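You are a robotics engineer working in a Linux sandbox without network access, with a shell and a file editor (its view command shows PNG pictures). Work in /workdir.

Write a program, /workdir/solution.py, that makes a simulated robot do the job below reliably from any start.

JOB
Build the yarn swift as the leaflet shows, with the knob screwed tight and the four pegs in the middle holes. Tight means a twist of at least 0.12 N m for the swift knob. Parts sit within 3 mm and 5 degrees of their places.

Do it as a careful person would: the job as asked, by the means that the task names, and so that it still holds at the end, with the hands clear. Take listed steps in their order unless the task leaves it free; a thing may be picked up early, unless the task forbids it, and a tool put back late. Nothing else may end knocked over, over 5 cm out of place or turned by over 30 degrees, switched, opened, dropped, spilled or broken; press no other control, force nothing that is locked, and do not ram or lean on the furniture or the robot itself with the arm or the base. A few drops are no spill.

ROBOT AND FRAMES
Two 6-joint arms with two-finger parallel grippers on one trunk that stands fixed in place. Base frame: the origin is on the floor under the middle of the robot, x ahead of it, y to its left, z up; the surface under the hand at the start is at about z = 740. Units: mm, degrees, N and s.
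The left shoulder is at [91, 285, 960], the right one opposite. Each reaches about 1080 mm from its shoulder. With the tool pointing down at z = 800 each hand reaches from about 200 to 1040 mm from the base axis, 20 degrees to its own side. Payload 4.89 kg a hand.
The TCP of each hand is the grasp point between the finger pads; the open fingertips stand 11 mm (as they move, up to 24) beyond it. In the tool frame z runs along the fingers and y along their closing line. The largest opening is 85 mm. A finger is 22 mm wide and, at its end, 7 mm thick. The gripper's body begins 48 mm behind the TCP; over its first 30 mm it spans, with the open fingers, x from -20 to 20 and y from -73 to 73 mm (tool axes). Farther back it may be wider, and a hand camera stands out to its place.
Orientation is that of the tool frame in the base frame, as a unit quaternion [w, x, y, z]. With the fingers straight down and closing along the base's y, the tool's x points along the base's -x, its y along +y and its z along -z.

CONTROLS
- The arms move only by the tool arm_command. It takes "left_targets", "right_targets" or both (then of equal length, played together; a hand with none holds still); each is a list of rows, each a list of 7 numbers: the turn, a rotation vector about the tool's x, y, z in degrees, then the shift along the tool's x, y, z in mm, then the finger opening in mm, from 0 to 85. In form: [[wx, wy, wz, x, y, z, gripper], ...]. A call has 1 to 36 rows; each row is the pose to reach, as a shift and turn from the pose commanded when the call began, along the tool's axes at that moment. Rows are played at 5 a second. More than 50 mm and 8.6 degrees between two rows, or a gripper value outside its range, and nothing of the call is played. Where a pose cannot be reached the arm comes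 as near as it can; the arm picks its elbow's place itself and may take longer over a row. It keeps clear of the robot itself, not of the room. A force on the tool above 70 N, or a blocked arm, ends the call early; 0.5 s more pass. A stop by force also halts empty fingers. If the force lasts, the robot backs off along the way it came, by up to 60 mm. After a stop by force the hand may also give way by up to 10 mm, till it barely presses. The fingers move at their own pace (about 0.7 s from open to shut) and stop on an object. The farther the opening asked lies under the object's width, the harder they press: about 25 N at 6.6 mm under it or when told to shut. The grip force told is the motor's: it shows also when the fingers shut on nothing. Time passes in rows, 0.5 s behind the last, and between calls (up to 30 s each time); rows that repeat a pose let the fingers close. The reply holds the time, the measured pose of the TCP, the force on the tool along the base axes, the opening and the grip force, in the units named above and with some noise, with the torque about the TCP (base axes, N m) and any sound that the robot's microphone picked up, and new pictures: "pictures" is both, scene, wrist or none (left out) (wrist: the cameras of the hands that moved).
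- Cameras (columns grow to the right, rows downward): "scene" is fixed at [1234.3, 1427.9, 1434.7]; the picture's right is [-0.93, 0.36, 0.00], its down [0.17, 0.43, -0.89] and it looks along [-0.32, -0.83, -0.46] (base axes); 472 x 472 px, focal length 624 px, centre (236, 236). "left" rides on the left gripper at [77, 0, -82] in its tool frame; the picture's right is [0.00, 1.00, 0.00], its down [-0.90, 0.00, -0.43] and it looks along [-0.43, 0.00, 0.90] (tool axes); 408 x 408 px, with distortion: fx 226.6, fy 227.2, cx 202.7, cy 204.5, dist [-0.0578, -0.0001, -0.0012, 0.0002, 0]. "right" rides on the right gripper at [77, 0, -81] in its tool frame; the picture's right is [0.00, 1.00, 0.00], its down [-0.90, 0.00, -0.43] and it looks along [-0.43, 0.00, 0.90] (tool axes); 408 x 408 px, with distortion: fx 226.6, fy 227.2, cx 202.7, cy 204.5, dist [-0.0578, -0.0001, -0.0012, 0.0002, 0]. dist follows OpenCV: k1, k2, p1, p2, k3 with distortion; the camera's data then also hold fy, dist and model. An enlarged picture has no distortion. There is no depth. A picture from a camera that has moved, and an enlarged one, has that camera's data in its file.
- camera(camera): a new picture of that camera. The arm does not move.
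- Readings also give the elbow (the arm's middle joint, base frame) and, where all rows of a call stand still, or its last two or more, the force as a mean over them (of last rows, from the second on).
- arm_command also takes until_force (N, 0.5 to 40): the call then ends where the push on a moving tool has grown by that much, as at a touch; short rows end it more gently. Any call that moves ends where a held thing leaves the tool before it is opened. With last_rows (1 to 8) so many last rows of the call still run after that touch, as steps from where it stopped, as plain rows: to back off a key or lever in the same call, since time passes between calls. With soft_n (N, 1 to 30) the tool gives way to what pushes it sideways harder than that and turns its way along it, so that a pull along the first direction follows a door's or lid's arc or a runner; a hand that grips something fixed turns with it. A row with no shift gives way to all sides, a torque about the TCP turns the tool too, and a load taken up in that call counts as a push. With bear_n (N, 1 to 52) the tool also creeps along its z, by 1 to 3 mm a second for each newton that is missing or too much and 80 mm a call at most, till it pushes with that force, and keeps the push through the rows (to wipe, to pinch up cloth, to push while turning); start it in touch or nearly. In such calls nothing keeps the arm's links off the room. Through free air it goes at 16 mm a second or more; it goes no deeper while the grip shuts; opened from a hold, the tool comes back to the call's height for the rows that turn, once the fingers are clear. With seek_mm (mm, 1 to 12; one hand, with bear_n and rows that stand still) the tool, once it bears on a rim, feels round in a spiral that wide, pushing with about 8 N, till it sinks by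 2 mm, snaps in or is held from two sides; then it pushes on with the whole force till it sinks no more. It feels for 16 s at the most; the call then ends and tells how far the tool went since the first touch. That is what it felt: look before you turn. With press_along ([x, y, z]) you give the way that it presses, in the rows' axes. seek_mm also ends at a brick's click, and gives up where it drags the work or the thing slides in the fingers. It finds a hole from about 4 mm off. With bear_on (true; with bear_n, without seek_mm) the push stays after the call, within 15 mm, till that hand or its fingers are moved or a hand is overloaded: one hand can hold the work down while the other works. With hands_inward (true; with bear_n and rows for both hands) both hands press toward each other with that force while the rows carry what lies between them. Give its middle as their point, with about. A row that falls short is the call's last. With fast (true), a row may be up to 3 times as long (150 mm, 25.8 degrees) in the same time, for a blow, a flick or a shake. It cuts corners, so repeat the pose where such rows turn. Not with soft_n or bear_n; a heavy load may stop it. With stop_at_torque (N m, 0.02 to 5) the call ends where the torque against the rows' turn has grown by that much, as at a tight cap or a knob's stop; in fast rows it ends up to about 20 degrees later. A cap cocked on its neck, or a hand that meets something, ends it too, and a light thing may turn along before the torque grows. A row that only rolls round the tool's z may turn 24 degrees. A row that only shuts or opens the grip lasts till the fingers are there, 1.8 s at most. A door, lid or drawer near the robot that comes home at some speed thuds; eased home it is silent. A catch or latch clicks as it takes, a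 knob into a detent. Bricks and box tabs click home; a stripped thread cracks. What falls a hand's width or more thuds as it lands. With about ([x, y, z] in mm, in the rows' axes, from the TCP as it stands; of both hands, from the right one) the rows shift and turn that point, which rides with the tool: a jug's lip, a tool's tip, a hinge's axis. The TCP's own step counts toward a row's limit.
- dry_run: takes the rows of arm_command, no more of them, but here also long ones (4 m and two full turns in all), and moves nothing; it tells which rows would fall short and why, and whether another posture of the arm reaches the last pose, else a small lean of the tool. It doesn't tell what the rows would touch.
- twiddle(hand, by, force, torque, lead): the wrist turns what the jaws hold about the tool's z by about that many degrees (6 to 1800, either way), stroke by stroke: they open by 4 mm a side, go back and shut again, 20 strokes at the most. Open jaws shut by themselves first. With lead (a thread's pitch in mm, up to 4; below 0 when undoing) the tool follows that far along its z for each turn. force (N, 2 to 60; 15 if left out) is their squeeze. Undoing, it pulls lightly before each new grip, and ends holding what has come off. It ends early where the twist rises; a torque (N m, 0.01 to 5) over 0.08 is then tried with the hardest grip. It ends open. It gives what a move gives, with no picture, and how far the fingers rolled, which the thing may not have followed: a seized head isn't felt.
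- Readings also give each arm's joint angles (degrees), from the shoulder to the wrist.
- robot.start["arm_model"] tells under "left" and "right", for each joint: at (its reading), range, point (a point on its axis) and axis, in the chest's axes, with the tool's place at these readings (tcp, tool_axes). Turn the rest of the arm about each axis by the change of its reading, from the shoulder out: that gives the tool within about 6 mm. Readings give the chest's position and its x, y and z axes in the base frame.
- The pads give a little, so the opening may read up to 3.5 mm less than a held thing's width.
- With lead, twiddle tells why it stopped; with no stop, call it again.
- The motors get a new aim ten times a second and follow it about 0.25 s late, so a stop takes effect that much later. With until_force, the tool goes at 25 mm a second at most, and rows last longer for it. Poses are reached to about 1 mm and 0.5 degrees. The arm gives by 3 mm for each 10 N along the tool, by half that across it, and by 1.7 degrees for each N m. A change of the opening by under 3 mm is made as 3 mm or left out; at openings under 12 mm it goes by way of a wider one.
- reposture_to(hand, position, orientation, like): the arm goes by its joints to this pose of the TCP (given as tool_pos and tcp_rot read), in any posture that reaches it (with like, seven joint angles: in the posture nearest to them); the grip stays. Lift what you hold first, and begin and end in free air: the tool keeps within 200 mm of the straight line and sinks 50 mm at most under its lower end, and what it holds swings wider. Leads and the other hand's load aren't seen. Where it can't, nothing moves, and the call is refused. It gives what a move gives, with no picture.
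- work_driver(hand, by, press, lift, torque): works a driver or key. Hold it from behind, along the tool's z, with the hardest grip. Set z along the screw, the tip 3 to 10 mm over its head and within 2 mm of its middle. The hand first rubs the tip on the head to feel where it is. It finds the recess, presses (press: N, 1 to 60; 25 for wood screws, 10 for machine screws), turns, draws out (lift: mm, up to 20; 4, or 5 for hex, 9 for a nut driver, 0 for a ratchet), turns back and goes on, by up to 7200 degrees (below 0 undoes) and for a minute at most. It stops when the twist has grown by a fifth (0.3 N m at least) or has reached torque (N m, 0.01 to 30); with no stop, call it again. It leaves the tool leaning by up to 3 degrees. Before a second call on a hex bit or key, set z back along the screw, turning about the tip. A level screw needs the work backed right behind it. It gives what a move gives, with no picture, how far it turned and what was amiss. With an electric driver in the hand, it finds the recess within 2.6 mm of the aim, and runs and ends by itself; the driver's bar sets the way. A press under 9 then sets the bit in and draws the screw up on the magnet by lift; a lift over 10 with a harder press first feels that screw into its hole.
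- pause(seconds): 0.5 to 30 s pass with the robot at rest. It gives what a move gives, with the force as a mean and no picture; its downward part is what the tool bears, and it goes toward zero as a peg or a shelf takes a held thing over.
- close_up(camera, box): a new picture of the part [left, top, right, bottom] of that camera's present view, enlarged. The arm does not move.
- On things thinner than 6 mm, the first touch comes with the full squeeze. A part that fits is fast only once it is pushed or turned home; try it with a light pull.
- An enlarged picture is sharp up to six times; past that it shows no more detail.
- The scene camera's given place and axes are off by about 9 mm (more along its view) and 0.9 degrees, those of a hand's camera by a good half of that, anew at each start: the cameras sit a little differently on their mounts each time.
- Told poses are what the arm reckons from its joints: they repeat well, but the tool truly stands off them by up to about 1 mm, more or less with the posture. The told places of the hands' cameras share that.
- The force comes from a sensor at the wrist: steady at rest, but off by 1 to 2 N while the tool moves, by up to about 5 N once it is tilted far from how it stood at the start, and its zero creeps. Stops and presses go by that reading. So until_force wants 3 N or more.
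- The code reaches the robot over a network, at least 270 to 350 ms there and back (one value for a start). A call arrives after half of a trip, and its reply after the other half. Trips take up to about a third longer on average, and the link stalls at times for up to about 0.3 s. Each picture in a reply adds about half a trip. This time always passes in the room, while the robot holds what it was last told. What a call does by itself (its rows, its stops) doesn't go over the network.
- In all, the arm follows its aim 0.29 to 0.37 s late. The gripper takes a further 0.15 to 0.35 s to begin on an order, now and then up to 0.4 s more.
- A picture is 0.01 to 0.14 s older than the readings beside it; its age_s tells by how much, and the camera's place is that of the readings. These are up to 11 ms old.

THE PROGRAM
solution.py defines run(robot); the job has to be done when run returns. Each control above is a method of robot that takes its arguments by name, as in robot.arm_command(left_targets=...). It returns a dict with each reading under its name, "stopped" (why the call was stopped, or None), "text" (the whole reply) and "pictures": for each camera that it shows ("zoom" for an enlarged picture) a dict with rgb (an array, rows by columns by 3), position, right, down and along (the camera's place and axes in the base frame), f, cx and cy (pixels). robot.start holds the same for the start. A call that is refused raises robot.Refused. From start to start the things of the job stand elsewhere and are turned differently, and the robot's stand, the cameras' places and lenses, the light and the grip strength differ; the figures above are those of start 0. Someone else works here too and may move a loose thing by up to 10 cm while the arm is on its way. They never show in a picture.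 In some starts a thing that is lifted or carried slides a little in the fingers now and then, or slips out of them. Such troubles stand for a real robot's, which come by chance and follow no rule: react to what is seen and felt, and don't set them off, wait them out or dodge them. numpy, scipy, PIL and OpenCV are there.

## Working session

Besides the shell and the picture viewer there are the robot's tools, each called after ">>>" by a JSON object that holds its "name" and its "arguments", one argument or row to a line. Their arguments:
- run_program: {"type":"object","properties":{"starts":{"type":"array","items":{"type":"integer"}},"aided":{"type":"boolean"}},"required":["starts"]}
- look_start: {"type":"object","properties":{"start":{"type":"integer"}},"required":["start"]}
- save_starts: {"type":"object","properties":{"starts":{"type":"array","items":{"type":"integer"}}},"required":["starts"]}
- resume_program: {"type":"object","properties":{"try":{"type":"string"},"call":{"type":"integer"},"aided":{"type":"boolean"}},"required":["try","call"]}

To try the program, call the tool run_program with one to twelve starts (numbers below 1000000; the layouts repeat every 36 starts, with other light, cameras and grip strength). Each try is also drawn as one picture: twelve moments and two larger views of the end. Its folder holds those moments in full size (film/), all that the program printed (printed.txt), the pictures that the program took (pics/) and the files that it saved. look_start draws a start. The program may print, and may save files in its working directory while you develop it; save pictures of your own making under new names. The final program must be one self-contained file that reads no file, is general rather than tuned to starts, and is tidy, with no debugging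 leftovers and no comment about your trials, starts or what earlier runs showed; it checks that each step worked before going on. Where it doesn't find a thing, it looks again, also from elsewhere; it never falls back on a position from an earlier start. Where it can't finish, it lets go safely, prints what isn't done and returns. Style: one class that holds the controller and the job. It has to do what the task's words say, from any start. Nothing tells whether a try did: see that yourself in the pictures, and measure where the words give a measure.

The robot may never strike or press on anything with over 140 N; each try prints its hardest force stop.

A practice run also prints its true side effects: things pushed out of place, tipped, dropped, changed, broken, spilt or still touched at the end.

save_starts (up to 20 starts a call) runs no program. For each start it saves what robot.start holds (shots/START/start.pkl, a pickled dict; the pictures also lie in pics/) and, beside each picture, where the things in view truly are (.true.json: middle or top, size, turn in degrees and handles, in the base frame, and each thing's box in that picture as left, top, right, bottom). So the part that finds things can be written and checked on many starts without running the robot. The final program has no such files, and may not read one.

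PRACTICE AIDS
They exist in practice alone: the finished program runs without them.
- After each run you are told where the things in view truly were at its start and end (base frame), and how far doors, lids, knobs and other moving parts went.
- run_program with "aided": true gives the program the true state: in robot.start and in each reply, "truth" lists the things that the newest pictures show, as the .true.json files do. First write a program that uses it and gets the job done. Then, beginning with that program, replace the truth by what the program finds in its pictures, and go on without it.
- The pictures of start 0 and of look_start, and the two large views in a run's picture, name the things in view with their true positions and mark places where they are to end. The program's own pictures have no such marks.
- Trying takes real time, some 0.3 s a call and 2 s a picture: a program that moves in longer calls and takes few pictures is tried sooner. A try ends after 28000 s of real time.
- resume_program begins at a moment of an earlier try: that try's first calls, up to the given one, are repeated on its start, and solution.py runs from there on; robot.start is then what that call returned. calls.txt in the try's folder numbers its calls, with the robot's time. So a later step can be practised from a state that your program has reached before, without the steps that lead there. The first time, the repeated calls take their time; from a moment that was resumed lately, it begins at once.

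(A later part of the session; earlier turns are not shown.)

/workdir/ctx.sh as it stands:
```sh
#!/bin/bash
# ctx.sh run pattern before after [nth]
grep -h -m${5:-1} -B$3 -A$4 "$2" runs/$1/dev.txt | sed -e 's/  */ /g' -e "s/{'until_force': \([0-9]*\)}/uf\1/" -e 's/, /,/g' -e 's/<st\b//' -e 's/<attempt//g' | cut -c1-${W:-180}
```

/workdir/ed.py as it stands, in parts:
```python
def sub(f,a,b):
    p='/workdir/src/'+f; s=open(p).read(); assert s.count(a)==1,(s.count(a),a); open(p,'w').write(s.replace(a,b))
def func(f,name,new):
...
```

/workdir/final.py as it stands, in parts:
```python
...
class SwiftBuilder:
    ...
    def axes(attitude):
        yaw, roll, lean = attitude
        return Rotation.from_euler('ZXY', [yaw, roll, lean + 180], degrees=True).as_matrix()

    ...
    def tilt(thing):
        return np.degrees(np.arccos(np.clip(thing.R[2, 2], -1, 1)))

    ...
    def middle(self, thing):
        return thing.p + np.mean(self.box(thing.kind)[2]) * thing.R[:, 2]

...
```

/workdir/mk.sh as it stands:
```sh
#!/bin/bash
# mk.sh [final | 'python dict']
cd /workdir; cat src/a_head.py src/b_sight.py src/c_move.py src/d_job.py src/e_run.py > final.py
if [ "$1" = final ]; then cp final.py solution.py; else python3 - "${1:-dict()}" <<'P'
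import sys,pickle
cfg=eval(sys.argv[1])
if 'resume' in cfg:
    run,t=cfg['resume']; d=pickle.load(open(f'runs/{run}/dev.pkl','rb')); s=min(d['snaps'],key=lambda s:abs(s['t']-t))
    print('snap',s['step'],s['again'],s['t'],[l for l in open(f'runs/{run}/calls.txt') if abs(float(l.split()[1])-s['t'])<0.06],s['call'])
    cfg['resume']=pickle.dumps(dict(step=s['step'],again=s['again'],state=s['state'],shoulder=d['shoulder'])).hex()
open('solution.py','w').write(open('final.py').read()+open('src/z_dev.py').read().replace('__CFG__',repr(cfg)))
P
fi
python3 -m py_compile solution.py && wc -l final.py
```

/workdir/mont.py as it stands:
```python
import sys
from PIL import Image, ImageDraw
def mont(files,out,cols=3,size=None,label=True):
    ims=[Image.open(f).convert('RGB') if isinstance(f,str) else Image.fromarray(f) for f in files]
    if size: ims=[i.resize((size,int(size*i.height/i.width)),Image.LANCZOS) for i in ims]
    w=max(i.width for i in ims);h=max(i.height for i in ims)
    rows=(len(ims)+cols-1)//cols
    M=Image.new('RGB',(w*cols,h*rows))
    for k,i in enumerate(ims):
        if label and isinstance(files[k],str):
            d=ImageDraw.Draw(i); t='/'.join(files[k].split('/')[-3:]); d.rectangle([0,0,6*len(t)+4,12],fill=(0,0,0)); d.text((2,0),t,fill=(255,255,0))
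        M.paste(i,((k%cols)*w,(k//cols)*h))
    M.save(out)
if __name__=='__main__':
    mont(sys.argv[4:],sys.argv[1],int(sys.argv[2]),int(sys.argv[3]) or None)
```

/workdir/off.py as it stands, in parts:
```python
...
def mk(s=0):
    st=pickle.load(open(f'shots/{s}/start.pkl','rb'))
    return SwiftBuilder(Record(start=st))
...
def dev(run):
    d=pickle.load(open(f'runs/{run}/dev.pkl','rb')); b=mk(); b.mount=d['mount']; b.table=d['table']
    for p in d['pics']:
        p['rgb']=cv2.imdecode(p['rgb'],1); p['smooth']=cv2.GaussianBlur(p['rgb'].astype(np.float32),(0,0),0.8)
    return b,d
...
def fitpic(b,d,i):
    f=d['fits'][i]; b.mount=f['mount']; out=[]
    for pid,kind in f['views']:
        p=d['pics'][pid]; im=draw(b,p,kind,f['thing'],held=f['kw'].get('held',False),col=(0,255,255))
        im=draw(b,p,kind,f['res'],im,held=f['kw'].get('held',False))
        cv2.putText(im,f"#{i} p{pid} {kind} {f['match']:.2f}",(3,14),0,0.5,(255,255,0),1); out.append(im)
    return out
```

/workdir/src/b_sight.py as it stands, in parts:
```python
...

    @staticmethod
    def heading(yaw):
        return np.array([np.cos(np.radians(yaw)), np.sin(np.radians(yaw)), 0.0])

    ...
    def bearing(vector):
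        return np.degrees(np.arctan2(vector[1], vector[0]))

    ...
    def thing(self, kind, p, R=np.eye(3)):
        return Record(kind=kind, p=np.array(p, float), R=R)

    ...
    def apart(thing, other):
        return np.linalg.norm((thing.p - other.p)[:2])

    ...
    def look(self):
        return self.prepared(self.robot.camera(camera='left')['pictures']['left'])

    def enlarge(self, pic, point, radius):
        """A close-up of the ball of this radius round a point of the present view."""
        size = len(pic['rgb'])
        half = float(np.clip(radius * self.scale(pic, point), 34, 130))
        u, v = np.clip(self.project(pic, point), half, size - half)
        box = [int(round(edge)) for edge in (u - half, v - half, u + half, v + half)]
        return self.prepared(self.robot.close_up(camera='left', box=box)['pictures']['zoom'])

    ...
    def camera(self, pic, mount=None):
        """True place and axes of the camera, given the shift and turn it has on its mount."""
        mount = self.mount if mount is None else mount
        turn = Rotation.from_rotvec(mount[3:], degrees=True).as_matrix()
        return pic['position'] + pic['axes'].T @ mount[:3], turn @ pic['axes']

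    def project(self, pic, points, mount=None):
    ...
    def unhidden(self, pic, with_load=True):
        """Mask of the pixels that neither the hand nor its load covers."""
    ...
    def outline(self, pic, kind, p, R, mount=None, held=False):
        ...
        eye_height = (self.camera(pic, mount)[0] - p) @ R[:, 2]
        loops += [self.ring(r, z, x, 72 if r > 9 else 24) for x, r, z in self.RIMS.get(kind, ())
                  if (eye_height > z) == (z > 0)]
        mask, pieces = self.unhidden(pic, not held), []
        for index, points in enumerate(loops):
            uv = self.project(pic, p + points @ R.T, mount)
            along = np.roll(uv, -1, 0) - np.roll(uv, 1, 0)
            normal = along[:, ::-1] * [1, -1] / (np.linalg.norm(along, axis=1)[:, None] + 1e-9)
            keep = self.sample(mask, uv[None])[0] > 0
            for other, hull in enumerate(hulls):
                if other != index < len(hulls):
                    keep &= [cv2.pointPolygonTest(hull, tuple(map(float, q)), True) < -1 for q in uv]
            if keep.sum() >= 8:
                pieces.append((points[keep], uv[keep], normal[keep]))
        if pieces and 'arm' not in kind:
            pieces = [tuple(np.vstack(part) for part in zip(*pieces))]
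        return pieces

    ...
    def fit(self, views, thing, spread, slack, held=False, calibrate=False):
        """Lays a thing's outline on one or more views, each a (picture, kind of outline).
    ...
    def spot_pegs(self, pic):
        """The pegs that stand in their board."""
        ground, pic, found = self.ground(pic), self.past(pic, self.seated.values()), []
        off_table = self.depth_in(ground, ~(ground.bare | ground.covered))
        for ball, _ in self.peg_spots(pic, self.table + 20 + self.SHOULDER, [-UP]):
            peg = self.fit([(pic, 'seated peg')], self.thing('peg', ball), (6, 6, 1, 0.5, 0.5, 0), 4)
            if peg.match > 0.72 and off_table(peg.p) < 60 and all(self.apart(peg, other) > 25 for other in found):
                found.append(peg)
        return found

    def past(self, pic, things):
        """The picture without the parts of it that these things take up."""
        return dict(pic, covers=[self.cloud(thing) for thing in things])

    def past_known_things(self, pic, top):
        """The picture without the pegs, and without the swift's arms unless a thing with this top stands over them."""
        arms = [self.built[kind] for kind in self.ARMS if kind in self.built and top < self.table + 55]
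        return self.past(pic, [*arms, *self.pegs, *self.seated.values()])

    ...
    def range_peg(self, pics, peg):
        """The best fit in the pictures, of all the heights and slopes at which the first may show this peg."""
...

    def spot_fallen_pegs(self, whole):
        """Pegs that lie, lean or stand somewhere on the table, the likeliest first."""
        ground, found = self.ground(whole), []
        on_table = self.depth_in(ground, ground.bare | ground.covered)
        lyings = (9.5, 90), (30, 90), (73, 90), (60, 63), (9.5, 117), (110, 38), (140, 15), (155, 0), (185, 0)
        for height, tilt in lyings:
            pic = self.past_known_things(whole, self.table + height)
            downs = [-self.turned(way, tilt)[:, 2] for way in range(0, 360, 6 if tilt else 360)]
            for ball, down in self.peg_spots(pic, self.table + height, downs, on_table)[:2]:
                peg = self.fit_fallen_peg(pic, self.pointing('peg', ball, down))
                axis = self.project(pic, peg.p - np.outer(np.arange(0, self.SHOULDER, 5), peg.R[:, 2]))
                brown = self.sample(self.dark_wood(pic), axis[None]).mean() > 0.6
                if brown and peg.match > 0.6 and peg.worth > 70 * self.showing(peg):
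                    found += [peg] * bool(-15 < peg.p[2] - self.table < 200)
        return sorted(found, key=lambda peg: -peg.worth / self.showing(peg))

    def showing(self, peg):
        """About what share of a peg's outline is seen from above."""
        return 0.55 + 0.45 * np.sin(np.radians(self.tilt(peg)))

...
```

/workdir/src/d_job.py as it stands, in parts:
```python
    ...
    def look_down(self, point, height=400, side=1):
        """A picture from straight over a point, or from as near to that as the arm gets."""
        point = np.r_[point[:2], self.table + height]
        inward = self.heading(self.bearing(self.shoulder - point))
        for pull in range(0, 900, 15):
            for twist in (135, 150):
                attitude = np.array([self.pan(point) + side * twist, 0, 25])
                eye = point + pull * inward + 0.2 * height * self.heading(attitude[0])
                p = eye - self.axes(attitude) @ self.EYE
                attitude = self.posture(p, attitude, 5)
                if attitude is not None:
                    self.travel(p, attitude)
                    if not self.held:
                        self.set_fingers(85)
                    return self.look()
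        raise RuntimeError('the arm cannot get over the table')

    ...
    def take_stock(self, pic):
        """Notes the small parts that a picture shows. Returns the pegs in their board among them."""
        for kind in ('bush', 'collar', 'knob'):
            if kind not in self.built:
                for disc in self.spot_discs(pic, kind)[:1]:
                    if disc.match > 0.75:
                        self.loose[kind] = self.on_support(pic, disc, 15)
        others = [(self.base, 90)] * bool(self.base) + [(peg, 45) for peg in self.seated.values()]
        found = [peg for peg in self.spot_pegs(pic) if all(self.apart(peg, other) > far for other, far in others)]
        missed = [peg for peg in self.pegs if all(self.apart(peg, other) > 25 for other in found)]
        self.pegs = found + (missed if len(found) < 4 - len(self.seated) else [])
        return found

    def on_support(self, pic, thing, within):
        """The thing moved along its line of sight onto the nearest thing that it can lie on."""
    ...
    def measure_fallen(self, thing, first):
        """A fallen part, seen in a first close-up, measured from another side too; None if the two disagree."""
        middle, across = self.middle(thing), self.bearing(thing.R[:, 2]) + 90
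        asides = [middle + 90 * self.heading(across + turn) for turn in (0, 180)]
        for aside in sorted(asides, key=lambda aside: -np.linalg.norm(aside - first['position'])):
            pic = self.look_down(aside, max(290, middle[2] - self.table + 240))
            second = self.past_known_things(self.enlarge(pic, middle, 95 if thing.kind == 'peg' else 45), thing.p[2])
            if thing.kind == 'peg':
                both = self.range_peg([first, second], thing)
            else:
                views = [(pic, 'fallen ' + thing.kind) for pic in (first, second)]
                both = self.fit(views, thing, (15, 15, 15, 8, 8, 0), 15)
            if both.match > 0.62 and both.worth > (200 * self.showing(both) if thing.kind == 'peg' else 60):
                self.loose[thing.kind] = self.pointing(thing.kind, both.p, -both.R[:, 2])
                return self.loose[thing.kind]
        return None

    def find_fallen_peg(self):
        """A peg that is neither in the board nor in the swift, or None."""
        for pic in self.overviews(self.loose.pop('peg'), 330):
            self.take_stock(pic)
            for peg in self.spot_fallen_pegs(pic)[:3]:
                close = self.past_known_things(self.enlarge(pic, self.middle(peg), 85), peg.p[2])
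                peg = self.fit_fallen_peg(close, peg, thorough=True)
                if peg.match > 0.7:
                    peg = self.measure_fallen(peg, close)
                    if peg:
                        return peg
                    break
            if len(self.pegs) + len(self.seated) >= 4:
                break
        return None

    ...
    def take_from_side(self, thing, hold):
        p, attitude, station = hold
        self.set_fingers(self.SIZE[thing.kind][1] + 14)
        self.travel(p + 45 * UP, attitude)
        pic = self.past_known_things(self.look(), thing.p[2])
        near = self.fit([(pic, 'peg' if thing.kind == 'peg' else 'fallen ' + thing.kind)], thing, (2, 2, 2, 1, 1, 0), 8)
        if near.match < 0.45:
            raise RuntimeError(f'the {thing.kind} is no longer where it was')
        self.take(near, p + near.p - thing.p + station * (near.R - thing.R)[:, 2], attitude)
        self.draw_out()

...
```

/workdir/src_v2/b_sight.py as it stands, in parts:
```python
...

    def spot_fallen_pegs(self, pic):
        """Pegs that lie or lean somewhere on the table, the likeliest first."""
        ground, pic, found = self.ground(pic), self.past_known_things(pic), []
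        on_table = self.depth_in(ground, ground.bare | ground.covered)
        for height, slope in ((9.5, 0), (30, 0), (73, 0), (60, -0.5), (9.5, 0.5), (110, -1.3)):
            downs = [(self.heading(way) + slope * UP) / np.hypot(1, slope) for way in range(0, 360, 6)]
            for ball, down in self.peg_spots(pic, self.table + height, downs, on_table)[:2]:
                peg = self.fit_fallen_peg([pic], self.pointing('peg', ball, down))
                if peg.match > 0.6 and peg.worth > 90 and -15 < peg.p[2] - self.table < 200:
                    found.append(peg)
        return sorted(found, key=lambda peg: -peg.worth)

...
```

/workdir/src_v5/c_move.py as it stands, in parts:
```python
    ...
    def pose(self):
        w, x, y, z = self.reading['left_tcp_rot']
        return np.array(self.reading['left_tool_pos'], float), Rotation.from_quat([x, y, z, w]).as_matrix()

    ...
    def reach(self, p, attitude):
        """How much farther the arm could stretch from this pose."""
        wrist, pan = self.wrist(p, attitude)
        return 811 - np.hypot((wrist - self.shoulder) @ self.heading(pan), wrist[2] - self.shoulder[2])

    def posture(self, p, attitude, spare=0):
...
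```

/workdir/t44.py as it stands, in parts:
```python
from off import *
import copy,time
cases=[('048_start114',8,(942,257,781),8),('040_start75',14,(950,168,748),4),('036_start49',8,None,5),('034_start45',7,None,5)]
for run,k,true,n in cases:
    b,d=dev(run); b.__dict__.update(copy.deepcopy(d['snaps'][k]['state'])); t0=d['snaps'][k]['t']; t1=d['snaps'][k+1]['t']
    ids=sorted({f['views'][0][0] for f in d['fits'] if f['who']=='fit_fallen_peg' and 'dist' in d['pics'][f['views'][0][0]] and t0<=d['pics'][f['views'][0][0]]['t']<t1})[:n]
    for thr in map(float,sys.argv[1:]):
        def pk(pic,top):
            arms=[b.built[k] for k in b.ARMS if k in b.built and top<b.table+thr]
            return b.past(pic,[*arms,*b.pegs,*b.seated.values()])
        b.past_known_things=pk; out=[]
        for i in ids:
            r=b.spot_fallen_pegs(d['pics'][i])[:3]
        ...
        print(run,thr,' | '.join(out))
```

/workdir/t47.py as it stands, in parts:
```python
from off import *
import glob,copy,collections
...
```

```bash
cd /workdir && export OMP_NUM_THREADS=1 OPENBLAS_NUM_THREADS=1 && cat > t50.py <<'E'
from off import *
b,d=dev(sys.argv[1]); true=np.array(eval(sys.argv[2]),float); best={}
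for i,f in enumerate(d['fits']):
    if f['res'].kind=='peg' and f['who'] in('range_peg','fit_fallen_peg'):
        p=d['pics'][f['views'][-1][0]]
        if 'dist' in p: continue
        k=tuple(v[0] for v in f['views'])
        if k not in best or f['match']>best[k][1]['match']: best[k]=(i,f)
ims=[]
for k,(i,f) in best.items():
    m=b.middle(f['res']); print(i,k,f['who'],round(f['match'],2),f['res'].p.round(),m.round(),round(b.tilt(f['res'])),'TRUE' if np.linalg.norm((m-true)[:2])<25 else '')
    if np.linalg.norm((m-true)[:2])<25: ims+=fitpic(b,d,i)[-1:]
mont([cv2.resize(x,(400,400)) for x in ims[:8]],'tmp/a.png',4)
E
python3 t50.py 051_start114 942,257,781
```

```text
114 (13,) range_peg 0.83 [902. 278. 812.] [942. 256. 780.] 55 TRUE
187 (13, 15) range_peg 0.53 [902. 278. 813.] [942. 256. 780.] 55 TRUE
239 (13, 17) range_peg 0.63 [902. 277. 817.] [944. 251. 791.] 62 TRUE
332 (19,) range_peg 0.76 [902. 280. 816.] [913. 257. 766.] 28 
425 (19, 21) range_peg 0.39 [925. 320. 915.] [952. 296. 872.] 39 
450 (19, 23) range_peg 0.61 [901. 278. 810.] [942. 256. 779.] 55 TRUE
521 (25,) fit_fallen_peg 0.28 [1001.  429.  751.] [1034.  384.  752.] 91 
537 (26,) range_peg 0.46 [1060.  304.  787.] [1022.  343.  801.] 104 
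573 (27,) fit_fallen_peg 0.34 [1000.  406.  772.] [1034.  362.  771.] 89 
654 (30,) range_peg 0.49 [441. 230. 880.] [426. 203. 833.] 33 
907 (36,) range_peg 0.67 [656. 516. 840.] [700. 535. 811.] 59 
1039 (37,) range_peg 0.68 [715. 582. 848.] [707. 541. 811.] 48 
1082 (38,) range_peg 0.66 [662. 525. 844.] [705. 539. 811.] 54 
1208 (40,) range_peg 0.61 [835. 657. 827.] [873. 660. 786.] 43 
1287 (41,) range_peg 0.65 [808. 631. 828.] [845. 634. 786.] 42 
1378 (42,) range_peg 0.62 [804. 627. 827.] [841. 629. 786.] 42 
```

View /workdir/tmp/a.png

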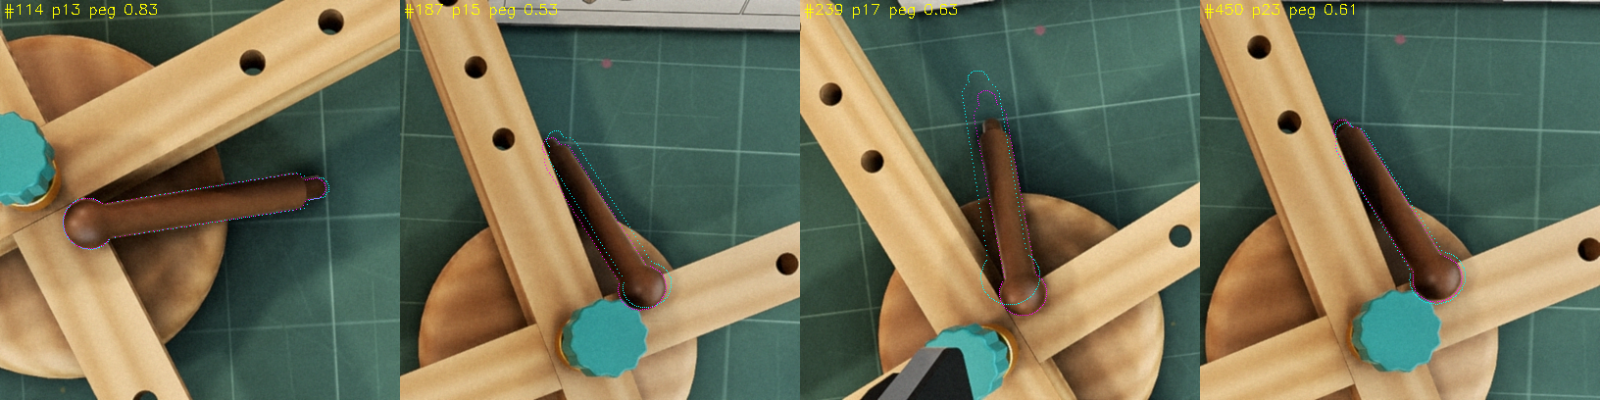

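```bash
cd /workdir && export OMP_NUM_THREADS=1 OPENBLAS_NUM_THREADS=1 && cat > p5.py <<'E'
from ed import *
sub('b_sight.py','''    @staticmethod
    def sample(image, uv):''','''    def under_cross(self, pic, points):
        """Which of these points the arms on the spindle hide."""
        hidden = np.zeros(len(points), bool)
        for arm, level in itertools.product(filter(None, map(self.built.get, self.ARMS)), (0, 18)):
            local, eye = (points - arm.p) @ arm.R, (self.camera(pic)[0] - arm.p) @ arm.R
            share = (level - local[:, 2:]) / (eye[2] - local[:, 2:])
            hidden |= (share[:, 0] > 0) & (abs(local + share * (eye - local))[:, :2] < (192, 18)).all(1)
        return hidden

    @staticmethod
    def sample(image, uv):''')
sub('b_sight.py','''            keep = self.sample(mask, uv[None])[0] > 0
''','''            keep = self.sample(mask, uv[None])[0] > 0
            if kind == 'peg' and not held or 'fallen' in kind:
                keep &= ~self.under_cross(pic, p + points @ R.T)
''')
func('b_sight.py','past_known_things','''    def past_pegs(self, pic):
        return self.past(pic, [*self.pegs, *self.seated.values()])
''')
sub('b_sight.py','''    def spot_fallen_pegs(self, whole):
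        """Pegs that lie, lean or stand somewhere on the table, the likeliest first."""
        ground, found = self.ground(whole), []
''','''    def spot_fallen_pegs(self, pic):
        """Pegs that lie, lean or stand somewhere on the table, the likeliest first."""
        ground, pic, found = self.ground(pic), self.past_pegs(pic), []
''')
sub('b_sight.py','''            pic = self.past_known_things(whole, self.table + height)
''','')
sub('d_job.py',"self.past_known_things(self.enlarge(pic, middle, 95 if thing.kind == 'peg' else 45), thing.p[2])","self.past_pegs(self.enlarge(pic, middle, 95 if thing.kind == 'peg' else 45))")
sub('d_job.py',"self.past_known_things(self.enlarge(pic, self.middle(peg), 85), peg.p[2])","self.past_pegs(self.enlarge(pic, self.middle(peg), 85))")
sub('d_job.py',"self.past_known_things(self.look(), thing.p[2])","self.past_pegs(self.look())")
E
python3 p5.py; ./mk.sh; python3 t44.py 55; cat > t51.py <<'E'
from off import *
import copy
b,d=dev('051_start114'); b.__dict__.update(copy.deepcopy(d['snaps'][0]['state'])); P=d['pics']; peg=d['fits'][114]['res']
for j in (15,17,23):
    r=b.range_peg([P[13],P[j]],peg); r0=b.fit([(P[13],'peg'),(P[j],'peg')],peg,(8,8,8,6,6,0),0); r1=b.fit([(P[13],'peg'),(P[j],'peg')],peg,(8,8,8,6,6,0),8)
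    for x in (r,r0,r1): print(j,x.p.round(),round(b.tilt(x)),round(x.match,2),round(x.worth),round(200*b.showing(x)))
E
python3 t51.py
```

```text
2118 final.py
048_start114 55.0 - | T0.72 T0.74 T0.68 | T0.81 T0.76 | - | T0.66 T0.64 | - | f1.00 f1.00 T0.77 | -
040_start75 55.0 T0.64 | - | - | T0.75 T0.69 T0.63
036_start49 55.0 815,356:0.69 | 819,360:0.71 | - | 803,362:0.71 785,366:0.68 | 812,353:0.72 810,355:0.76 809,359:0.73
034_start45 55.0 788,407:1.00 802,406:1.00 | 789,409:0.86 796,426:1.00 | 792,389:0.74 790,401:0.75 794,364:0.71 | 789,407:0.86 807,406:0.89 | 788,410:0.75
15 [902. 278. 813.] 55 0.72 197 183
15 [902. 278. 813.] 55 0.71 192 183
15 [902. 278. 813.] 55 0.72 196 183
17 [902. 277. 818.] 54 0.61 174 183
17 [902. 277. 817.] 54 0.61 175 183
17 [902. 277. 818.] 54 0.61 174 183
23 [902. 278. 812.] 55 0.69 196 184
23 [902. 278. 812.] 55 0.67 189 184
23 [902. 278. 812.] 55 0.67 192 184
```

```bash
cd /workdir && ./mk.sh "dict(faults={'peg':2}, seed=5, p=0.5, rows=(3,30))"
```

```text
2118 final.py
```

>>> {"name": "run_program", "arguments": {
  "starts": [115,116,117,118,119,120,121,122]
}}

```text
start 115: the program ran to its end; ended at 798 s after 332 calls; force stops 0; side effects: none; picture: runs/052_start115/film.png
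truly, at the start (base frame, mm): swift base middle [830.0, 288.0, 780.0], turned -133.0 degrees; nylon bush middle [653.0, 166.0, 767.0], turned -168.0 degrees; swift arm middle [1059.0, 493.0, 758.0], turned -54.0 degrees; swift arm middle [1004.0, 453.0, 758.0], turned -54.0 degrees; brass collar middle [589.0, 153.0, 764.0], turned -168.0 degrees; swift peg middle [675.0, 99.0, 810.0], turned -168.0 degrees; swift peg middle [639.0, 46.0, 810.0], turned -168.0 degrees; swift peg middle [585.0, 80.0, 810.0], turned -168.0 degrees; swift peg middle [549.0, 27.0, 810.0], turned -168.0 degrees; swift knob middle [530.0, 140.0, 771.0], turned -168.0 degrees; swift peg board middle [604.0, 100.0, 750.0], turned -168.0 degrees
truly, at the end (base frame, mm): swift base middle [752.0, 321.0, 780.0], turned -128.0 degrees; nylon bush middle [752.0, 321.0, 779.0], turned -176.0 degrees; swift arm middle [752.0, 321.0, 795.0], turned -54.0 degrees; swift arm middle [752.0, 321.0, 795.0], turned -144.0 degrees; brass collar middle [752.0, 321.0, 808.0], turned -161.0 degrees; swift peg middle [861.0, 401.0, 854.0], turned -172.0 degrees; swift peg middle [673.0, 431.0, 853.0], turned -169.0 degrees; swift peg middle [831.0, 212.0, 853.0], turned -168.0 degrees; swift peg middle [643.0, 242.0, 854.0], turned -167.0 degrees; swift knob middle [752.0, 321.0, 825.0], turned 111.0 degrees; swift peg board middle [604.0, 100.0, 750.0], turned -168.0 degrees
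finding the parts: the base cannot be made out
The swift is built.

start 116: the program ran to its end; ended at 900 s after 374 calls; force stops 0; side effects: none; picture: runs/052_start116/film.png
truly, at the start (base frame, mm): swift base middle [821.0, 339.0, 780.0], turned -116.0 degrees; nylon bush middle [539.0, 280.0, 767.0], turned -146.0 degrees; swift arm middle [1055.0, 600.0, 758.0], turned -57.0 degrees; swift arm middle [998.0, 564.0, 758.0], turned -57.0 degrees; brass collar middle [485.0, 243.0, 764.0], turned -146.0 degrees; swift peg middle [584.0, 226.0, 810.0], turned -146.0 degrees; swift peg middle [571.0, 163.0, 810.0], turned -146.0 degrees; swift peg middle [508.0, 174.0, 810.0], turned -146.0 degrees; swift peg middle [495.0, 111.0, 810.0], turned -146.0 degrees; swift knob middle [435.0, 210.0, 771.0], turned -146.0 degrees; swift peg board middle [519.0, 200.0, 750.0], turned -146.0 degrees
truly, at the end (base frame, mm): swift base middle [818.0, 339.0, 780.0], turned -128.0 degrees; nylon bush middle [818.0, 339.0, 779.0], turned -153.0 degrees; swift arm middle [818.0, 339.0, 795.0], turned -67.0 degrees; swift arm middle [818.0, 339.0, 795.0], turned 23.0 degrees; brass collar middle [818.0, 339.0, 808.0], turned 162.0 degrees; swift peg middle [942.0, 392.0, 854.0], turned -174.0 degrees; swift peg middle [871.0, 215.0, 853.0], turned -147.0 degrees; swift peg middle [764.0, 463.0, 853.0], turned -138.0 degrees; swift peg middle [694.0, 286.0, 853.0], turned -138.0 degrees; swift knob middle [818.0, 339.0, 825.0], turned 97.0 degrees; swift peg board middle [519.0, 200.0, 750.0], turned -146.0 degrees
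lower arm on the spindle: the upper arm has left the fingers
peg 4 in a middle hole: the peg has left the fingers
The swift is built.

start 117: the program ran to its end; ended at 1206 s after 486 calls; force stops 0; side effects: none; picture: runs/052_start117/film.png
truly, at the start (base frame, mm): swift base middle [814.0, 444.0, 780.0], turned -143.0 degrees; nylon bush middle [513.0, 290.0, 767.0], turned -139.0 degrees; swift arm middle [1019.0, 611.0, 758.0], turned -59.0 degrees; swift arm middle [961.0, 575.0, 758.0], turned -59.0 degrees; brass collar middle [463.0, 248.0, 764.0], turned -139.0 degrees; swift peg middle [564.0, 242.0, 810.0], turned -139.0 degrees; swift peg middle [558.0, 178.0, 810.0], turned -139.0 degrees; swift peg middle [494.0, 182.0, 810.0], turned -139.0 degrees; swift peg middle [489.0, 118.0, 810.0], turned -139.0 degrees; swift knob middle [418.0, 209.0, 771.0], turned -139.0 degrees; swift peg board middle [502.0, 208.0, 750.0], turned -139.0 degrees
truly, at the end (base frame, mm): swift base middle [813.0, 445.0, 780.0], turned -153.0 degrees; swift arm middle [813.0, 445.0, 795.0], turned -66.0 degrees; swift arm middle [813.0, 445.0, 795.0], turned 24.0 degrees; brass collar middle [813.0, 445.0, 808.0], turned -108.0 degrees; swift peg middle [936.0, 499.0, 853.0], turned -145.0 degrees; swift peg middle [868.0, 321.0, 853.0], turned -140.0 degrees; swift peg middle [758.0, 568.0, 853.0], turned -128.0 degrees; swift peg middle [690.0, 390.0, 854.0], turned -139.0 degrees; swift knob middle [813.0, 445.0, 825.0], turned 97.0 degrees; swift peg board middle [502.0, 208.0, 750.0], turned -139.0 degrees
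bush on the spindle: the bush has left the fingers
upper arm crosswise: the upper arm has left the fingers
peg 1 in a middle hole: the peg has left the fingers
The swift is built.

start 118: the program ran to its end; ended at 745 s after 318 calls; force stops 0; side effects: none; picture: runs/052_start118/film.png
truly, at the start (base frame, mm): swift base middle [809.0, 308.0, 780.0], turned -120.0 degrees; nylon bush middle [552.0, 204.0, 767.0], turned -155.0 degrees; swift arm middle [1062.0, 546.0, 758.0], turned -64.0 degrees; swift arm middle [1001.0, 516.0, 758.0], turned -64.0 degrees; brass collar middle [492.0, 176.0, 764.0], turned -155.0 degrees; swift peg middle [588.0, 144.0, 810.0], turned -155.0 degrees; swift peg middle [565.0, 83.0, 810.0], turned -155.0 degrees; swift peg middle [504.0, 104.0, 810.0], turned -155.0 degrees; swift peg middle [482.0, 44.0, 810.0], turned -155.0 degrees; swift knob middle [438.0, 150.0, 771.0], turned -155.0 degrees; swift peg board middle [519.0, 128.0, 750.0], turned -155.0 degrees
truly, at the end (base frame, mm): swift base middle [809.0, 308.0, 780.0], turned -138.0 degrees; swift arm middle [809.0, 308.0, 795.0], turned -77.0 degrees; swift arm middle [809.0, 308.0, 795.0], turned 12.0 degrees; brass collar middle [809.0, 308.0, 808.0], turned -122.0 degrees; swift peg middle [941.0, 337.0, 854.0], turned 179.0 degrees; swift peg middle [839.0, 177.0, 853.0], turned -154.0 degrees; swift peg middle [779.0, 440.0, 853.0], turned -140.0 degrees; swift peg middle [677.0, 279.0, 853.0], turned -153.0 degrees; swift knob middle [809.0, 308.0, 825.0], turned 84.0 degrees; swift peg board middle [519.0, 128.0, 750.0], turned -155.0 degrees
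peg 3 in a middle hole: the peg has left the fingers
The swift is built.

start 119: the program ran to its end; ended at 1020 s after 416 calls; force stops 0; side effects: none; picture: runs/052_start119/film.png
truly, at the start (base frame, mm): swift base middle [867.0, 250.0, 780.0], turned -139.0 degrees; nylon bush middle [588.0, 166.0, 767.0], turned -142.0 degrees; swift arm middle [1114.0, 498.0, 758.0], turned -51.0 degrees; swift arm middle [1061.0, 455.0, 758.0], turned -51.0 degrees; brass collar middle [536.0, 126.0, 764.0], turned -142.0 degrees; swift peg middle [636.0, 116.0, 810.0], turned -142.0 degrees; swift peg middle [628.0, 52.0, 810.0], turned -142.0 degrees; swift peg middle [564.0, 59.0, 810.0], turned -142.0 degrees; swift peg middle [555.0, -5.0, 810.0], turned -142.0 degrees; swift knob middle [488.0, 89.0, 771.0], turned -142.0 degrees; swift peg board middle [573.0, 85.0, 750.0], turned -142.0 degrees
truly, at the end (base frame, mm): swift base middle [860.0, 253.0, 780.0], turned -139.0 degrees; nylon bush middle [860.0, 253.0, 779.0], turned -137.0 degrees; swift arm middle [860.0, 253.0, 795.0], turned -53.0 degrees; swift arm middle [860.0, 253.0, 795.0], turned 37.0 degrees; brass collar middle [860.0, 253.0, 808.0], turned 173.0 degrees; swift peg middle [942.0, 146.0, 854.0], turned 147.0 degrees; swift peg middle [968.0, 335.0, 854.0], turned -179.0 degrees; swift peg middle [753.0, 172.0, 854.0], turned -120.0 degrees; swift peg middle [778.0, 360.0, 853.0], turned -142.0 degrees; swift knob middle [860.0, 253.0, 825.0], turned 111.0 degrees; swift peg board middle [573.0, 85.0, 750.0], turned -142.0 degrees
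upper arm crosswise: the upper arm has left the fingers
peg 2 in a middle hole: the peg has left the fingers
peg 2 in a middle hole: the peg has left the fingers
The swift is built.

start 120: the program ran to its end; ended at 1256 s after 480 calls; force stops 0; side effects: none; picture: runs/052_start120/film.png
truly, at the start (base frame, mm): swift base middle [821.0, 422.0, 780.0], turned -115.0 degrees; nylon bush middle [456.0, 314.0, 767.0], turned -121.0 degrees; swift arm middle [1014.0, 625.0, 758.0], turned -45.0 degrees; swift arm middle [966.0, 577.0, 758.0], turned -45.0 degrees; brass collar middle [422.0, 257.0, 764.0], turned -121.0 degrees; swift peg middle [520.0, 284.0, 810.0], turned -121.0 degrees; swift peg middle [535.0, 222.0, 810.0], turned -121.0 degrees; swift peg middle [472.0, 205.0, 810.0], turned -121.0 degrees; swift peg middle [487.0, 142.0, 810.0], turned -121.0 degrees; swift knob middle [391.0, 206.0, 771.0], turned -121.0 degrees; swift peg board middle [471.0, 233.0, 750.0], turned -121.0 degrees
truly, at the end (base frame, mm): swift base middle [812.0, 419.0, 780.0], turned -128.0 degrees; swift arm middle [812.0, 419.0, 795.0], turned -71.0 degrees; swift arm middle [812.0, 419.0, 795.0], turned 20.0 degrees; brass collar middle [812.0, 419.0, 808.0], turned -113.0 degrees; swift peg middle [939.0, 464.0, 853.0], turned -179.0 degrees; swift peg middle [650.0, 214.0, 749.0], turned 147.0 degrees; swift peg middle [857.0, 292.0, 854.0], turned -121.0 degrees; swift peg middle [767.0, 546.0, 853.0], turned -121.0 degrees; swift knob middle [812.0, 419.0, 825.0], turned 135.0 degrees; swift peg board middle [471.0, 233.0, 750.0], turned -121.0 degrees
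knob screwed tight: the knob has not caught its thread
peg 1 in a middle hole: the peg has left the fingers
peg 1 in a middle hole: the peg has left the fingers
peg 4 in a middle hole: the hand does not get where it should
peg 4 in a middle hole: the hand does not get where it should
peg 4 in a middle hole: the hand does not get where it should
peg 4 in a middle hole: the hand does not get where it should
peg 4 in a middle hole: the hand does not get where it should
peg 4 in a middle hole: the hand does not get where it should
peg 4 in a middle hole: the hand does not get where it should
peg 4 in a middle hole: the hand does not get where it should
not done: peg 4 in a middle hole

start 121: the program ran to its end; ended at 1020 s after 427 calls; force stops 0; side effects: none; picture: runs/052_start121/film.png
truly, at the start (base frame, mm): swift base middle [817.0, 294.0, 780.0], turned -142.0 degrees; nylon bush middle [566.0, 216.0, 767.0], turned -155.0 degrees; swift arm middle [1041.0, 549.0, 758.0], turned -51.0 degrees; swift arm middle [988.0, 506.0, 758.0], turned -51.0 degrees; brass collar middle [506.0, 188.0, 764.0], turned -155.0 degrees; swift peg middle [602.0, 156.0, 810.0], turned -155.0 degrees; swift peg middle [580.0, 96.0, 810.0], turned -155.0 degrees; swift peg middle [519.0, 117.0, 810.0], turned -155.0 degrees; swift peg middle [497.0, 56.0, 810.0], turned -155.0 degrees; swift knob middle [452.0, 162.0, 771.0], turned -155.0 degrees; swift peg board middle [533.0, 140.0, 750.0], turned -155.0 degrees
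truly, at the end (base frame, mm): swift base middle [817.0, 294.0, 780.0], turned -142.0 degrees; nylon bush middle [817.0, 294.0, 779.0], turned -155.0 degrees; swift arm middle [817.0, 294.0, 795.0], turned -52.0 degrees; swift arm middle [817.0, 294.0, 795.0], turned -143.0 degrees; brass collar middle [817.0, 294.0, 808.0], turned 172.0 degrees; swift peg middle [925.0, 375.0, 854.0], turned -18.0 degrees; swift peg middle [900.0, 187.0, 853.0], turned 167.0 degrees; swift peg middle [735.0, 401.0, 853.0], turned -168.0 degrees; swift peg middle [709.0, 213.0, 853.0], turned -156.0 degrees; swift knob middle [817.0, 294.0, 825.0], turned 118.0 degrees; swift peg board middle [533.0, 140.0, 750.0], turned -155.0 degrees
peg 1 in a middle hole: the peg has left the fingers
peg 2 in a middle hole: the peg has left the fingers
peg 2 in a middle hole: the peg has left the fingers
peg 4 in a middle hole: the peg does not stand in its hole
The swift is built.

start 122: the program ran to its end; ended at 815 s after 341 calls; force stops 0; side effects: none; picture: runs/052_start122/film.png
truly, at the start (base frame, mm): swift base middle [824.0, 282.0, 780.0], turned -159.0 degrees; nylon bush middle [592.0, 174.0, 767.0], turned -154.0 degrees; swift arm middle [1076.0, 492.0, 758.0], turned -39.0 degrees; swift arm middle [1033.0, 440.0, 758.0], turned -39.0 degrees; brass collar middle [532.0, 145.0, 764.0], turned -154.0 degrees; swift peg middle [629.0, 114.0, 810.0], turned -154.0 degrees; swift peg middle [607.0, 54.0, 810.0], turned -154.0 degrees; swift peg middle [546.0, 74.0, 810.0], turned -154.0 degrees; swift peg middle [524.0, 13.0, 810.0], turned -154.0 degrees; swift knob middle [479.0, 119.0, 771.0], turned -154.0 degrees; swift peg board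 middle [560.0, 98.0, 750.0], turned -154.0 degrees
truly, at the end (base frame, mm): swift base middle [824.0, 282.0, 780.0], turned -159.0 degrees; nylon bush middle [824.0, 281.0, 779.0], turned -154.0 degrees; swift arm middle [825.0, 282.0, 795.0], turned -41.0 degrees; swift arm middle [825.0, 282.0, 795.0], turned -131.0 degrees; brass collar middle [824.0, 282.0, 808.0], turned -175.0 degrees; swift peg middle [736.0, 180.0, 854.0], turned 176.0 degrees; swift peg middle [926.0, 193.0, 853.0], turned 101.0 degrees; swift peg middle [913.0, 384.0, 853.0], turned -156.0 degrees; swift peg middle [723.0, 371.0, 853.0], turned -154.0 degrees; swift knob middle [824.0, 282.0, 825.0], turned 131.0 degrees; swift peg board middle [560.0, 98.0, 750.0], turned -154.0 degrees
peg 1 in a middle hole: the peg has left the fingers
peg 1 in a middle hole: the peg has left the fingers
The swift is built.
```

```bash
cd /workdir; W=165 ./ctx.sh 052_start120 'does not get where' 9 1; echo; grep '!!!!!\|FAULT\|=====' runs/052_start120/dev.txt | tail -18 | head -10 | cut -c1-100; echo;  W=165 ./ctx.sh 052_start120 'has not caught' 11 0 | grep -v fit_built; echo; W=165 ./ctx.sh 052_start121 'does not stand' 9 0
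```

```text
 872.0 fit#730 peg_stands [(118,'seated peg')] m0.99 n1 [767.4 548. 908.3] d [ 0. 1.3 -2.4] [-0.5 -0.3 0. ]
 872.0 ===== peg 4 in a middle hole
 877.6 cmd travel<look_down<overviews [249.3,209.0,994.9] [99. 0. 25.] g 33.6 F [0.5,-0.4,-0.6] 
 879.8 cmd set_fingers<look_down<overviews [249.4,209.0,994.9] [99. 0. 25.] g 85.2 F [0.7,-0.4,-0.5] 
 885.9 cmd travel<look_down<overviews [188.8,133.5,1024.7] [-65. 0. 25.] g 85.2 F [-1.1,0.6,-0.9] 
 890.1 cmd travel<look_down<overviews [149.6,83.8,1044.6] [-172. -0. 25.] g 85.2 F [-0.2,0.4,-1.1] 
 896.3 cmd travel<look_down<overviews [260.5,185.3,1038.3] [-8. -0. 25.] g 85.2 F [-1.3,-0.4,-0.7] 
 900.9 cmd travel<look_down<overviews [345.2,262.4,1033.8] [115. -0. 25.] g 85.2 F [-0.1,-1.0,-0.8] 
 903.4 cmd travel<look_down<overviews [262.7,276.3,1033.6] [109. -0. 25.] g 85.2 F [0.9,-0.8,-0.5] ["left hand out of reach,approached as far as the arm can: row 3 (
 903.4 !!!!! RuntimeError('the hand does not get where it should')
 907.5 cmd travel<look_down<overviews [723.2,480.7,1012.4] [145. 0. 25.] g 85.2 F [0.0,-0.2,-0.6] 

 350.6 !!!!! RuntimeError('the knob has not caught its thread')
 557.3 ===== peg 1 in a middle hole
 588.2 FAULT drop peg [805. 409. 982.]
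 592.5 !!!!! RuntimeError('the peg has left the fingers')
 676.9 FAULT drop peg [ 666.  301. 1012.]
 681.5 !!!!! RuntimeError('the peg has left the fingers')
 779.0 ===== peg 2 in a middle hole
 826.4 ===== peg 3 in a middle hole
 872.0 ===== peg 4 in a middle hole
 903.4 !!!!! RuntimeError('the hand does not get where it should')

 332.3 cmd travel<line_up<start_knob [801.2,442.2,880.2] [117. -0. -0.] g 31.6 F [-0.7,0.1,-0.2] load [801.2 442.3 848.8] 
 332.3 fit#253 check_load [(52,'knob')] m0.77 n1 [801.1 443.1 848.1] d [-0.8 0.2 -0.7] [0. 0. 0.]
 332.3 fit#256 check_spindle [(53,'spindle')] m0.95 n1 [812.9 419.6 741.2] d [-0.1 -0.3 0. ] [0. 0. 0.]
 335.5 cmd line_up<start_knob<screw_knob [813.1,418.9,868.2] [117. -0. -0.] g 31.6 F [-0.3,0.4,0.1] load [813. 419.8 836.1] 
 337.1 cmd settle<line_up<start_knob [813.1,418.9,856.8] [117. 0. -0.] g 31.6 F [-0.2,0.1,0.6] load [812.7 419.8 824.7] 
 338.8 cmd settle<line_up<start_knob [812.9,418.3,856.1] [117. -0. -0.] g 31.6 F [-0.1,0.2,0.5] load [812.8 419.2 824. ] 
 341.0 cmd start_knob<screw_knob<build [812.8,418.5,854.1] [117. -0. -0.] g 31.2 F [-0.4,0.3,0.9] uf4 TOUCH load [812.7 419.4 822. ] 
 347.1 cmd start_knob<screw_knob<build [812.4,419.9,854.2] [-91. -0. -0.] g 31.2 F [-1.2,-1.9,4.2] {'bear_n': 4} load [812.1 418.9 822.1] 
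 350.6 cmd start_knob<screw_knob<build [812.3,420.3,857.8] [-91. 0. -0.] g 31.2 F [-0.3,0.0,-0.3] uf3 load [812.1 419.3 825.7] 
 350.6 !!!!! RuntimeError('the knob has not caught its thread')

 961.4 fit#851 fit_built_arms [(136,'arm')] m0.74 n2 [816.9 293.8 785.7] d [-0. -0.2 -0.1] [ 0. 0. -0.2]
 961.4 fit#852 aim_peg [(136,'peg'),(137,'peg')] m0.88 n2 [726.6 399.5 948.8] d [ 0. 0. -0.] [-0.1 0. 0. ]
 961.4 fit#853 aim_peg [(137,'arm')] m0.87 n2 [817.4 293.6 785.8] d [-0.4 0.1 -0.1] [ 0. 0. -0.1]
 964.1 cmd settle<lower_peg<insert_peg [730.4,397.2,942.0] [140. 0. 1.] g 18.5 F [-0.2,0.2,-0.2] load [730.4 396.9 933.9] 
 965.6 cmd settle<lower_peg<insert_peg [730.2,397.1,943.3] [140. 0. 2.] g 18.5 F [-0.1,0.3,-0.4] load [730.3 396.8 935.2] 
 970.1 cmd lower_peg<insert_peg<fit_peg [730.6,397.5,914.6] [140. 0. 2.] g 18.5 F [-0.1,0.2,1.5] uf4 TOUCH load [730.7 397.2 906.5] 
 972.2 cmd set_fingers<release<fit_peg [730.6,397.5,914.7] [140. 0. 2.] g 32.8 F [-0.2,0.1,-0.3] 
 974.3 cmd release<fit_peg<build [730.0,397.1,964.2] [140. 0. 2.] g 32.8 F [-0.7,-0.2,-0.7] 
 974.3 fit#854 peg_stands [(139,'seated peg')] m0.99 n1 [734.4 401.6 907.5] d [ 4.1 4.8 -1.9] [-0.2 -0.1 0. ]
 974.3 !!!!! RuntimeError('the peg does not stand in its hole')
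```

```bash
cd /workdir && export OMP_NUM_THREADS=1 OPENBLAS_NUM_THREADS=1 && cat > t52.py <<'E'
from off import *
b,d=dev('052_start120')
for s in d['snaps'][7:14]: print(s['step'],round(s['t']),[p.p[:2].round().tolist() for p in s['state']['pegs']],{k:v.p.round().tolist() for k,v in s['state']['loose'].items()})
ims=[]
for i,f in enumerate(d['fits']):
    if f['who']=='spot_pegs' and f['match']>0.72 and f['res'].p[0]<440: print(i,f['views'],f['res'].p.round(),round(f['match'],2),d['pics'][f['views'][0][0]]['t']); ims+=fitpic(b,d,i)
mont(ims[:4],'tmp/a.png',4)
E
python3 t52.py
```

```text
6 557 [[535.0, 222.0], [473.0, 206.0], [488.0, 143.0], [520.0, 285.0]] {}
6 595 [[535.0, 222.0], [473.0, 205.0], [488.0, 143.0], [266.0, 102.0]] {'peg': [805.0, 409.0, 741.0]}
6 684 [[488.0, 144.0], [472.0, 206.0], [266.0, 102.0]] {'peg': [666.0, 301.0, 741.0]}
7 779 [[473.0, 205.0], [488.0, 144.0], [266.0, 102.0]] {}
8 826 [[488.0, 144.0], [266.0, 102.0]] {}
9 872 [[266.0, 102.0]] {}
9 903 [[266.0, 102.0]] {}
275 [(64, 'seated peg')] [266. 102. 867.] 0.72 564.6
```

View /workdir/tmp/a.png

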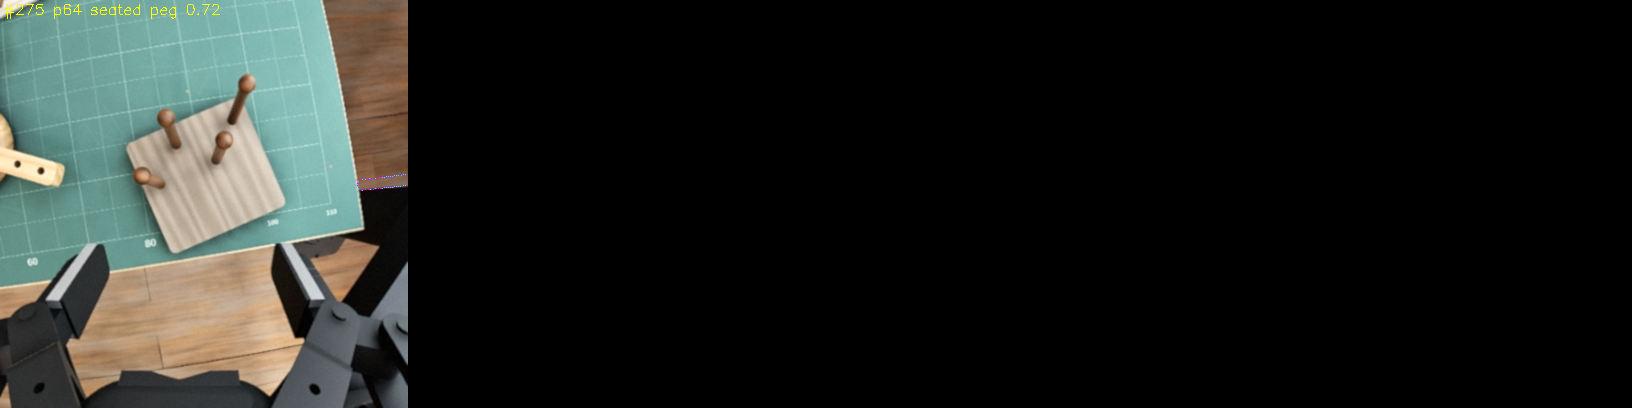

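```bash
cd /workdir && export OMP_NUM_THREADS=1 OPENBLAS_NUM_THREADS=1 && grep -m1 'out of reach' runs/052_start120/dev.txt | cut -c100-400; cat > t53.py <<'E'
from off import *
import re,glob
b=mk(); ok=[];bad=[]
for f in sorted(glob.glob('runs/0[345]*/dev.txt')):
    for l in open(f):
        m=re.search(r' cmd (\S+) \[(.*?)\] \[(.*?)\] g',l)
        if not m: continue
        p=np.array(m[2].split(','),float); a=np.array(m[3].split(),float)
        w=p-242*b.axes(a)[:,2]; r=np.linalg.norm((w-b.shoulder)[:2]); rp=np.linalg.norm((p-b.shoulder)[:2])
        if r<330 or rp<260: (bad if 'out of reach' in l or 'itself' in l else ok).append((round(r),round(rp),int(p[2]),f.split('/')[1],m[1][:30],a.tolist()))
print(b.shoulder,len(ok),len(bad)); 
for x in sorted(ok)[:3]+sorted(x for x in ok if '120' not in x[3])[:6]: print(x)
print(sorted(bad)[:3]); print(sorted((x[1],x[3]) for x in ok if '120' not in x[3])[:3])
E
python3 t53.py
```

```text
-0.5]    ["left hand out of reach, approached as far as the arm can: row 3 (row 3: the arm would meet the robot's body; s"]
[ 60.  420.1 959.9] 510 15
(189, 266, 994, '036_start42', 'travel<look_down<overviews', [100.0, 0.0, 25.0])
(189, 267, 991, '036_start42', 'travel<look_down<overviews', [100.0, 0.0, 25.0])
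(189, 267, 992, '036_start42', 'travel<look_down<overviews', [100.0, -0.0, 25.0])
(189, 266, 994, '036_start42', 'travel<look_down<overviews', [100.0, 0.0, 25.0])
(189, 267, 991, '036_start42', 'travel<look_down<overviews', [100.0, 0.0, 25.0])
(189, 267, 992, '036_start42', 'travel<look_down<overviews', [100.0, -0.0, 25.0])
(189, 268, 991, '036_start42', 'travel<look_down<overviews', [101.0, 0.0, 25.0])
(189, 268, 991, '036_start42', 'travel<look_down<overviews', [101.0, 0.0, 25.0])
(189, 268, 992, '036_start42', 'travel<look_down<overviews', [101.0, -0.0, 25.0])
[(174, 247, 1033, '052_start120', 'travel<look_down<overviews', [109.0, -0.0, 25.0]), (174, 247, 1034, '052_start120', 'travel<look_down<overviews', [109.0, 0.0, 25.0]), (175, 247, 1034, '052_start120', 'travel<look_down<overviews', [109.0, -0.0, 25.0])]
[(266, '036_start42'), (267, '036_start42'), (267, '036_start42')]
```

```bash
cd /workdir && export OMP_NUM_THREADS=1 OPENBLAS_NUM_THREADS=1 && cat > p6.py <<'E'
from ed import *
sub('c_move.py','''        """How much farther the arm could stretch from this pose."""
        wrist, pan = self.wrist(p, attitude)
        return 811 - np.hypot((wrist - self.shoulder) @ self.heading(pan), wrist[2] - self.shoulder[2])
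''','''        """How much farther the arm could stretch, or fold, from this pose."""
        wrist, pan = self.wrist(p, attitude)
        stretch = 811 - np.hypot((wrist - self.shoulder) @ self.heading(pan), wrist[2] - self.shoulder[2])
        return min(stretch, np.linalg.norm((p - 242 * self.axes(attitude)[:, 2] - self.shoulder)[:2]) - 185)
''')
sub('d_job.py','''        point = np.r_[point[:2], self.table + height]
        inward = self.heading(self.bearing(self.shoulder - point))
        for pull in range(0, 900, 15):
''','''        point = np.array([max(point[0], self.shoulder[0] + 300), point[1], self.table + height])
        inward = self.heading(self.bearing(self.shoulder - point))
        for pull in sorted(range(-150, 900, 15), key=abs):
''')
sub('b_sight.py','''            if peg.match > 0.72 and off_table(peg.p) < 60 and all(self.apart(peg, other) > 25 for other in found):
                found.append(peg)
        return found
''','''            whole = self.sample(self.unhidden(pic), self.project(pic, peg.p)[None, None]).all()
            if peg.match > 0.72 and whole and off_table(peg.p) < 60:
                found += [peg] * all(self.apart(peg, other) > 25 for other in found)
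        return sorted(found, key=lambda peg: -peg.match)
''')
sub('d_job.py','''        missed = [peg for peg in self.pegs if all(self.apart(peg, other) > 25 for other in found)]
        self.pegs = found + (missed if len(found) < 4 - len(self.seated) else [])
        return found
''','''        missed = [peg for peg in self.pegs if all(self.apart(peg, other) > 25 for other in found)]
        left = 4 - len(self.seated)
        self.pegs = found[:left] + (missed if len(found) < left else [])
        return found[:left]
''')
E
python3 p6.py; ./mk.sh; python3 t47.py;  ./mk.sh "dict(resume=('052_start120', 903))"
```

```text
2121 final.py
21 Counter({'true': 210, 'old': 197, 'new': 197})
snap 9 True 903.4 ['346 903.4 s arm_command\n'] 346
2121 final.py
```

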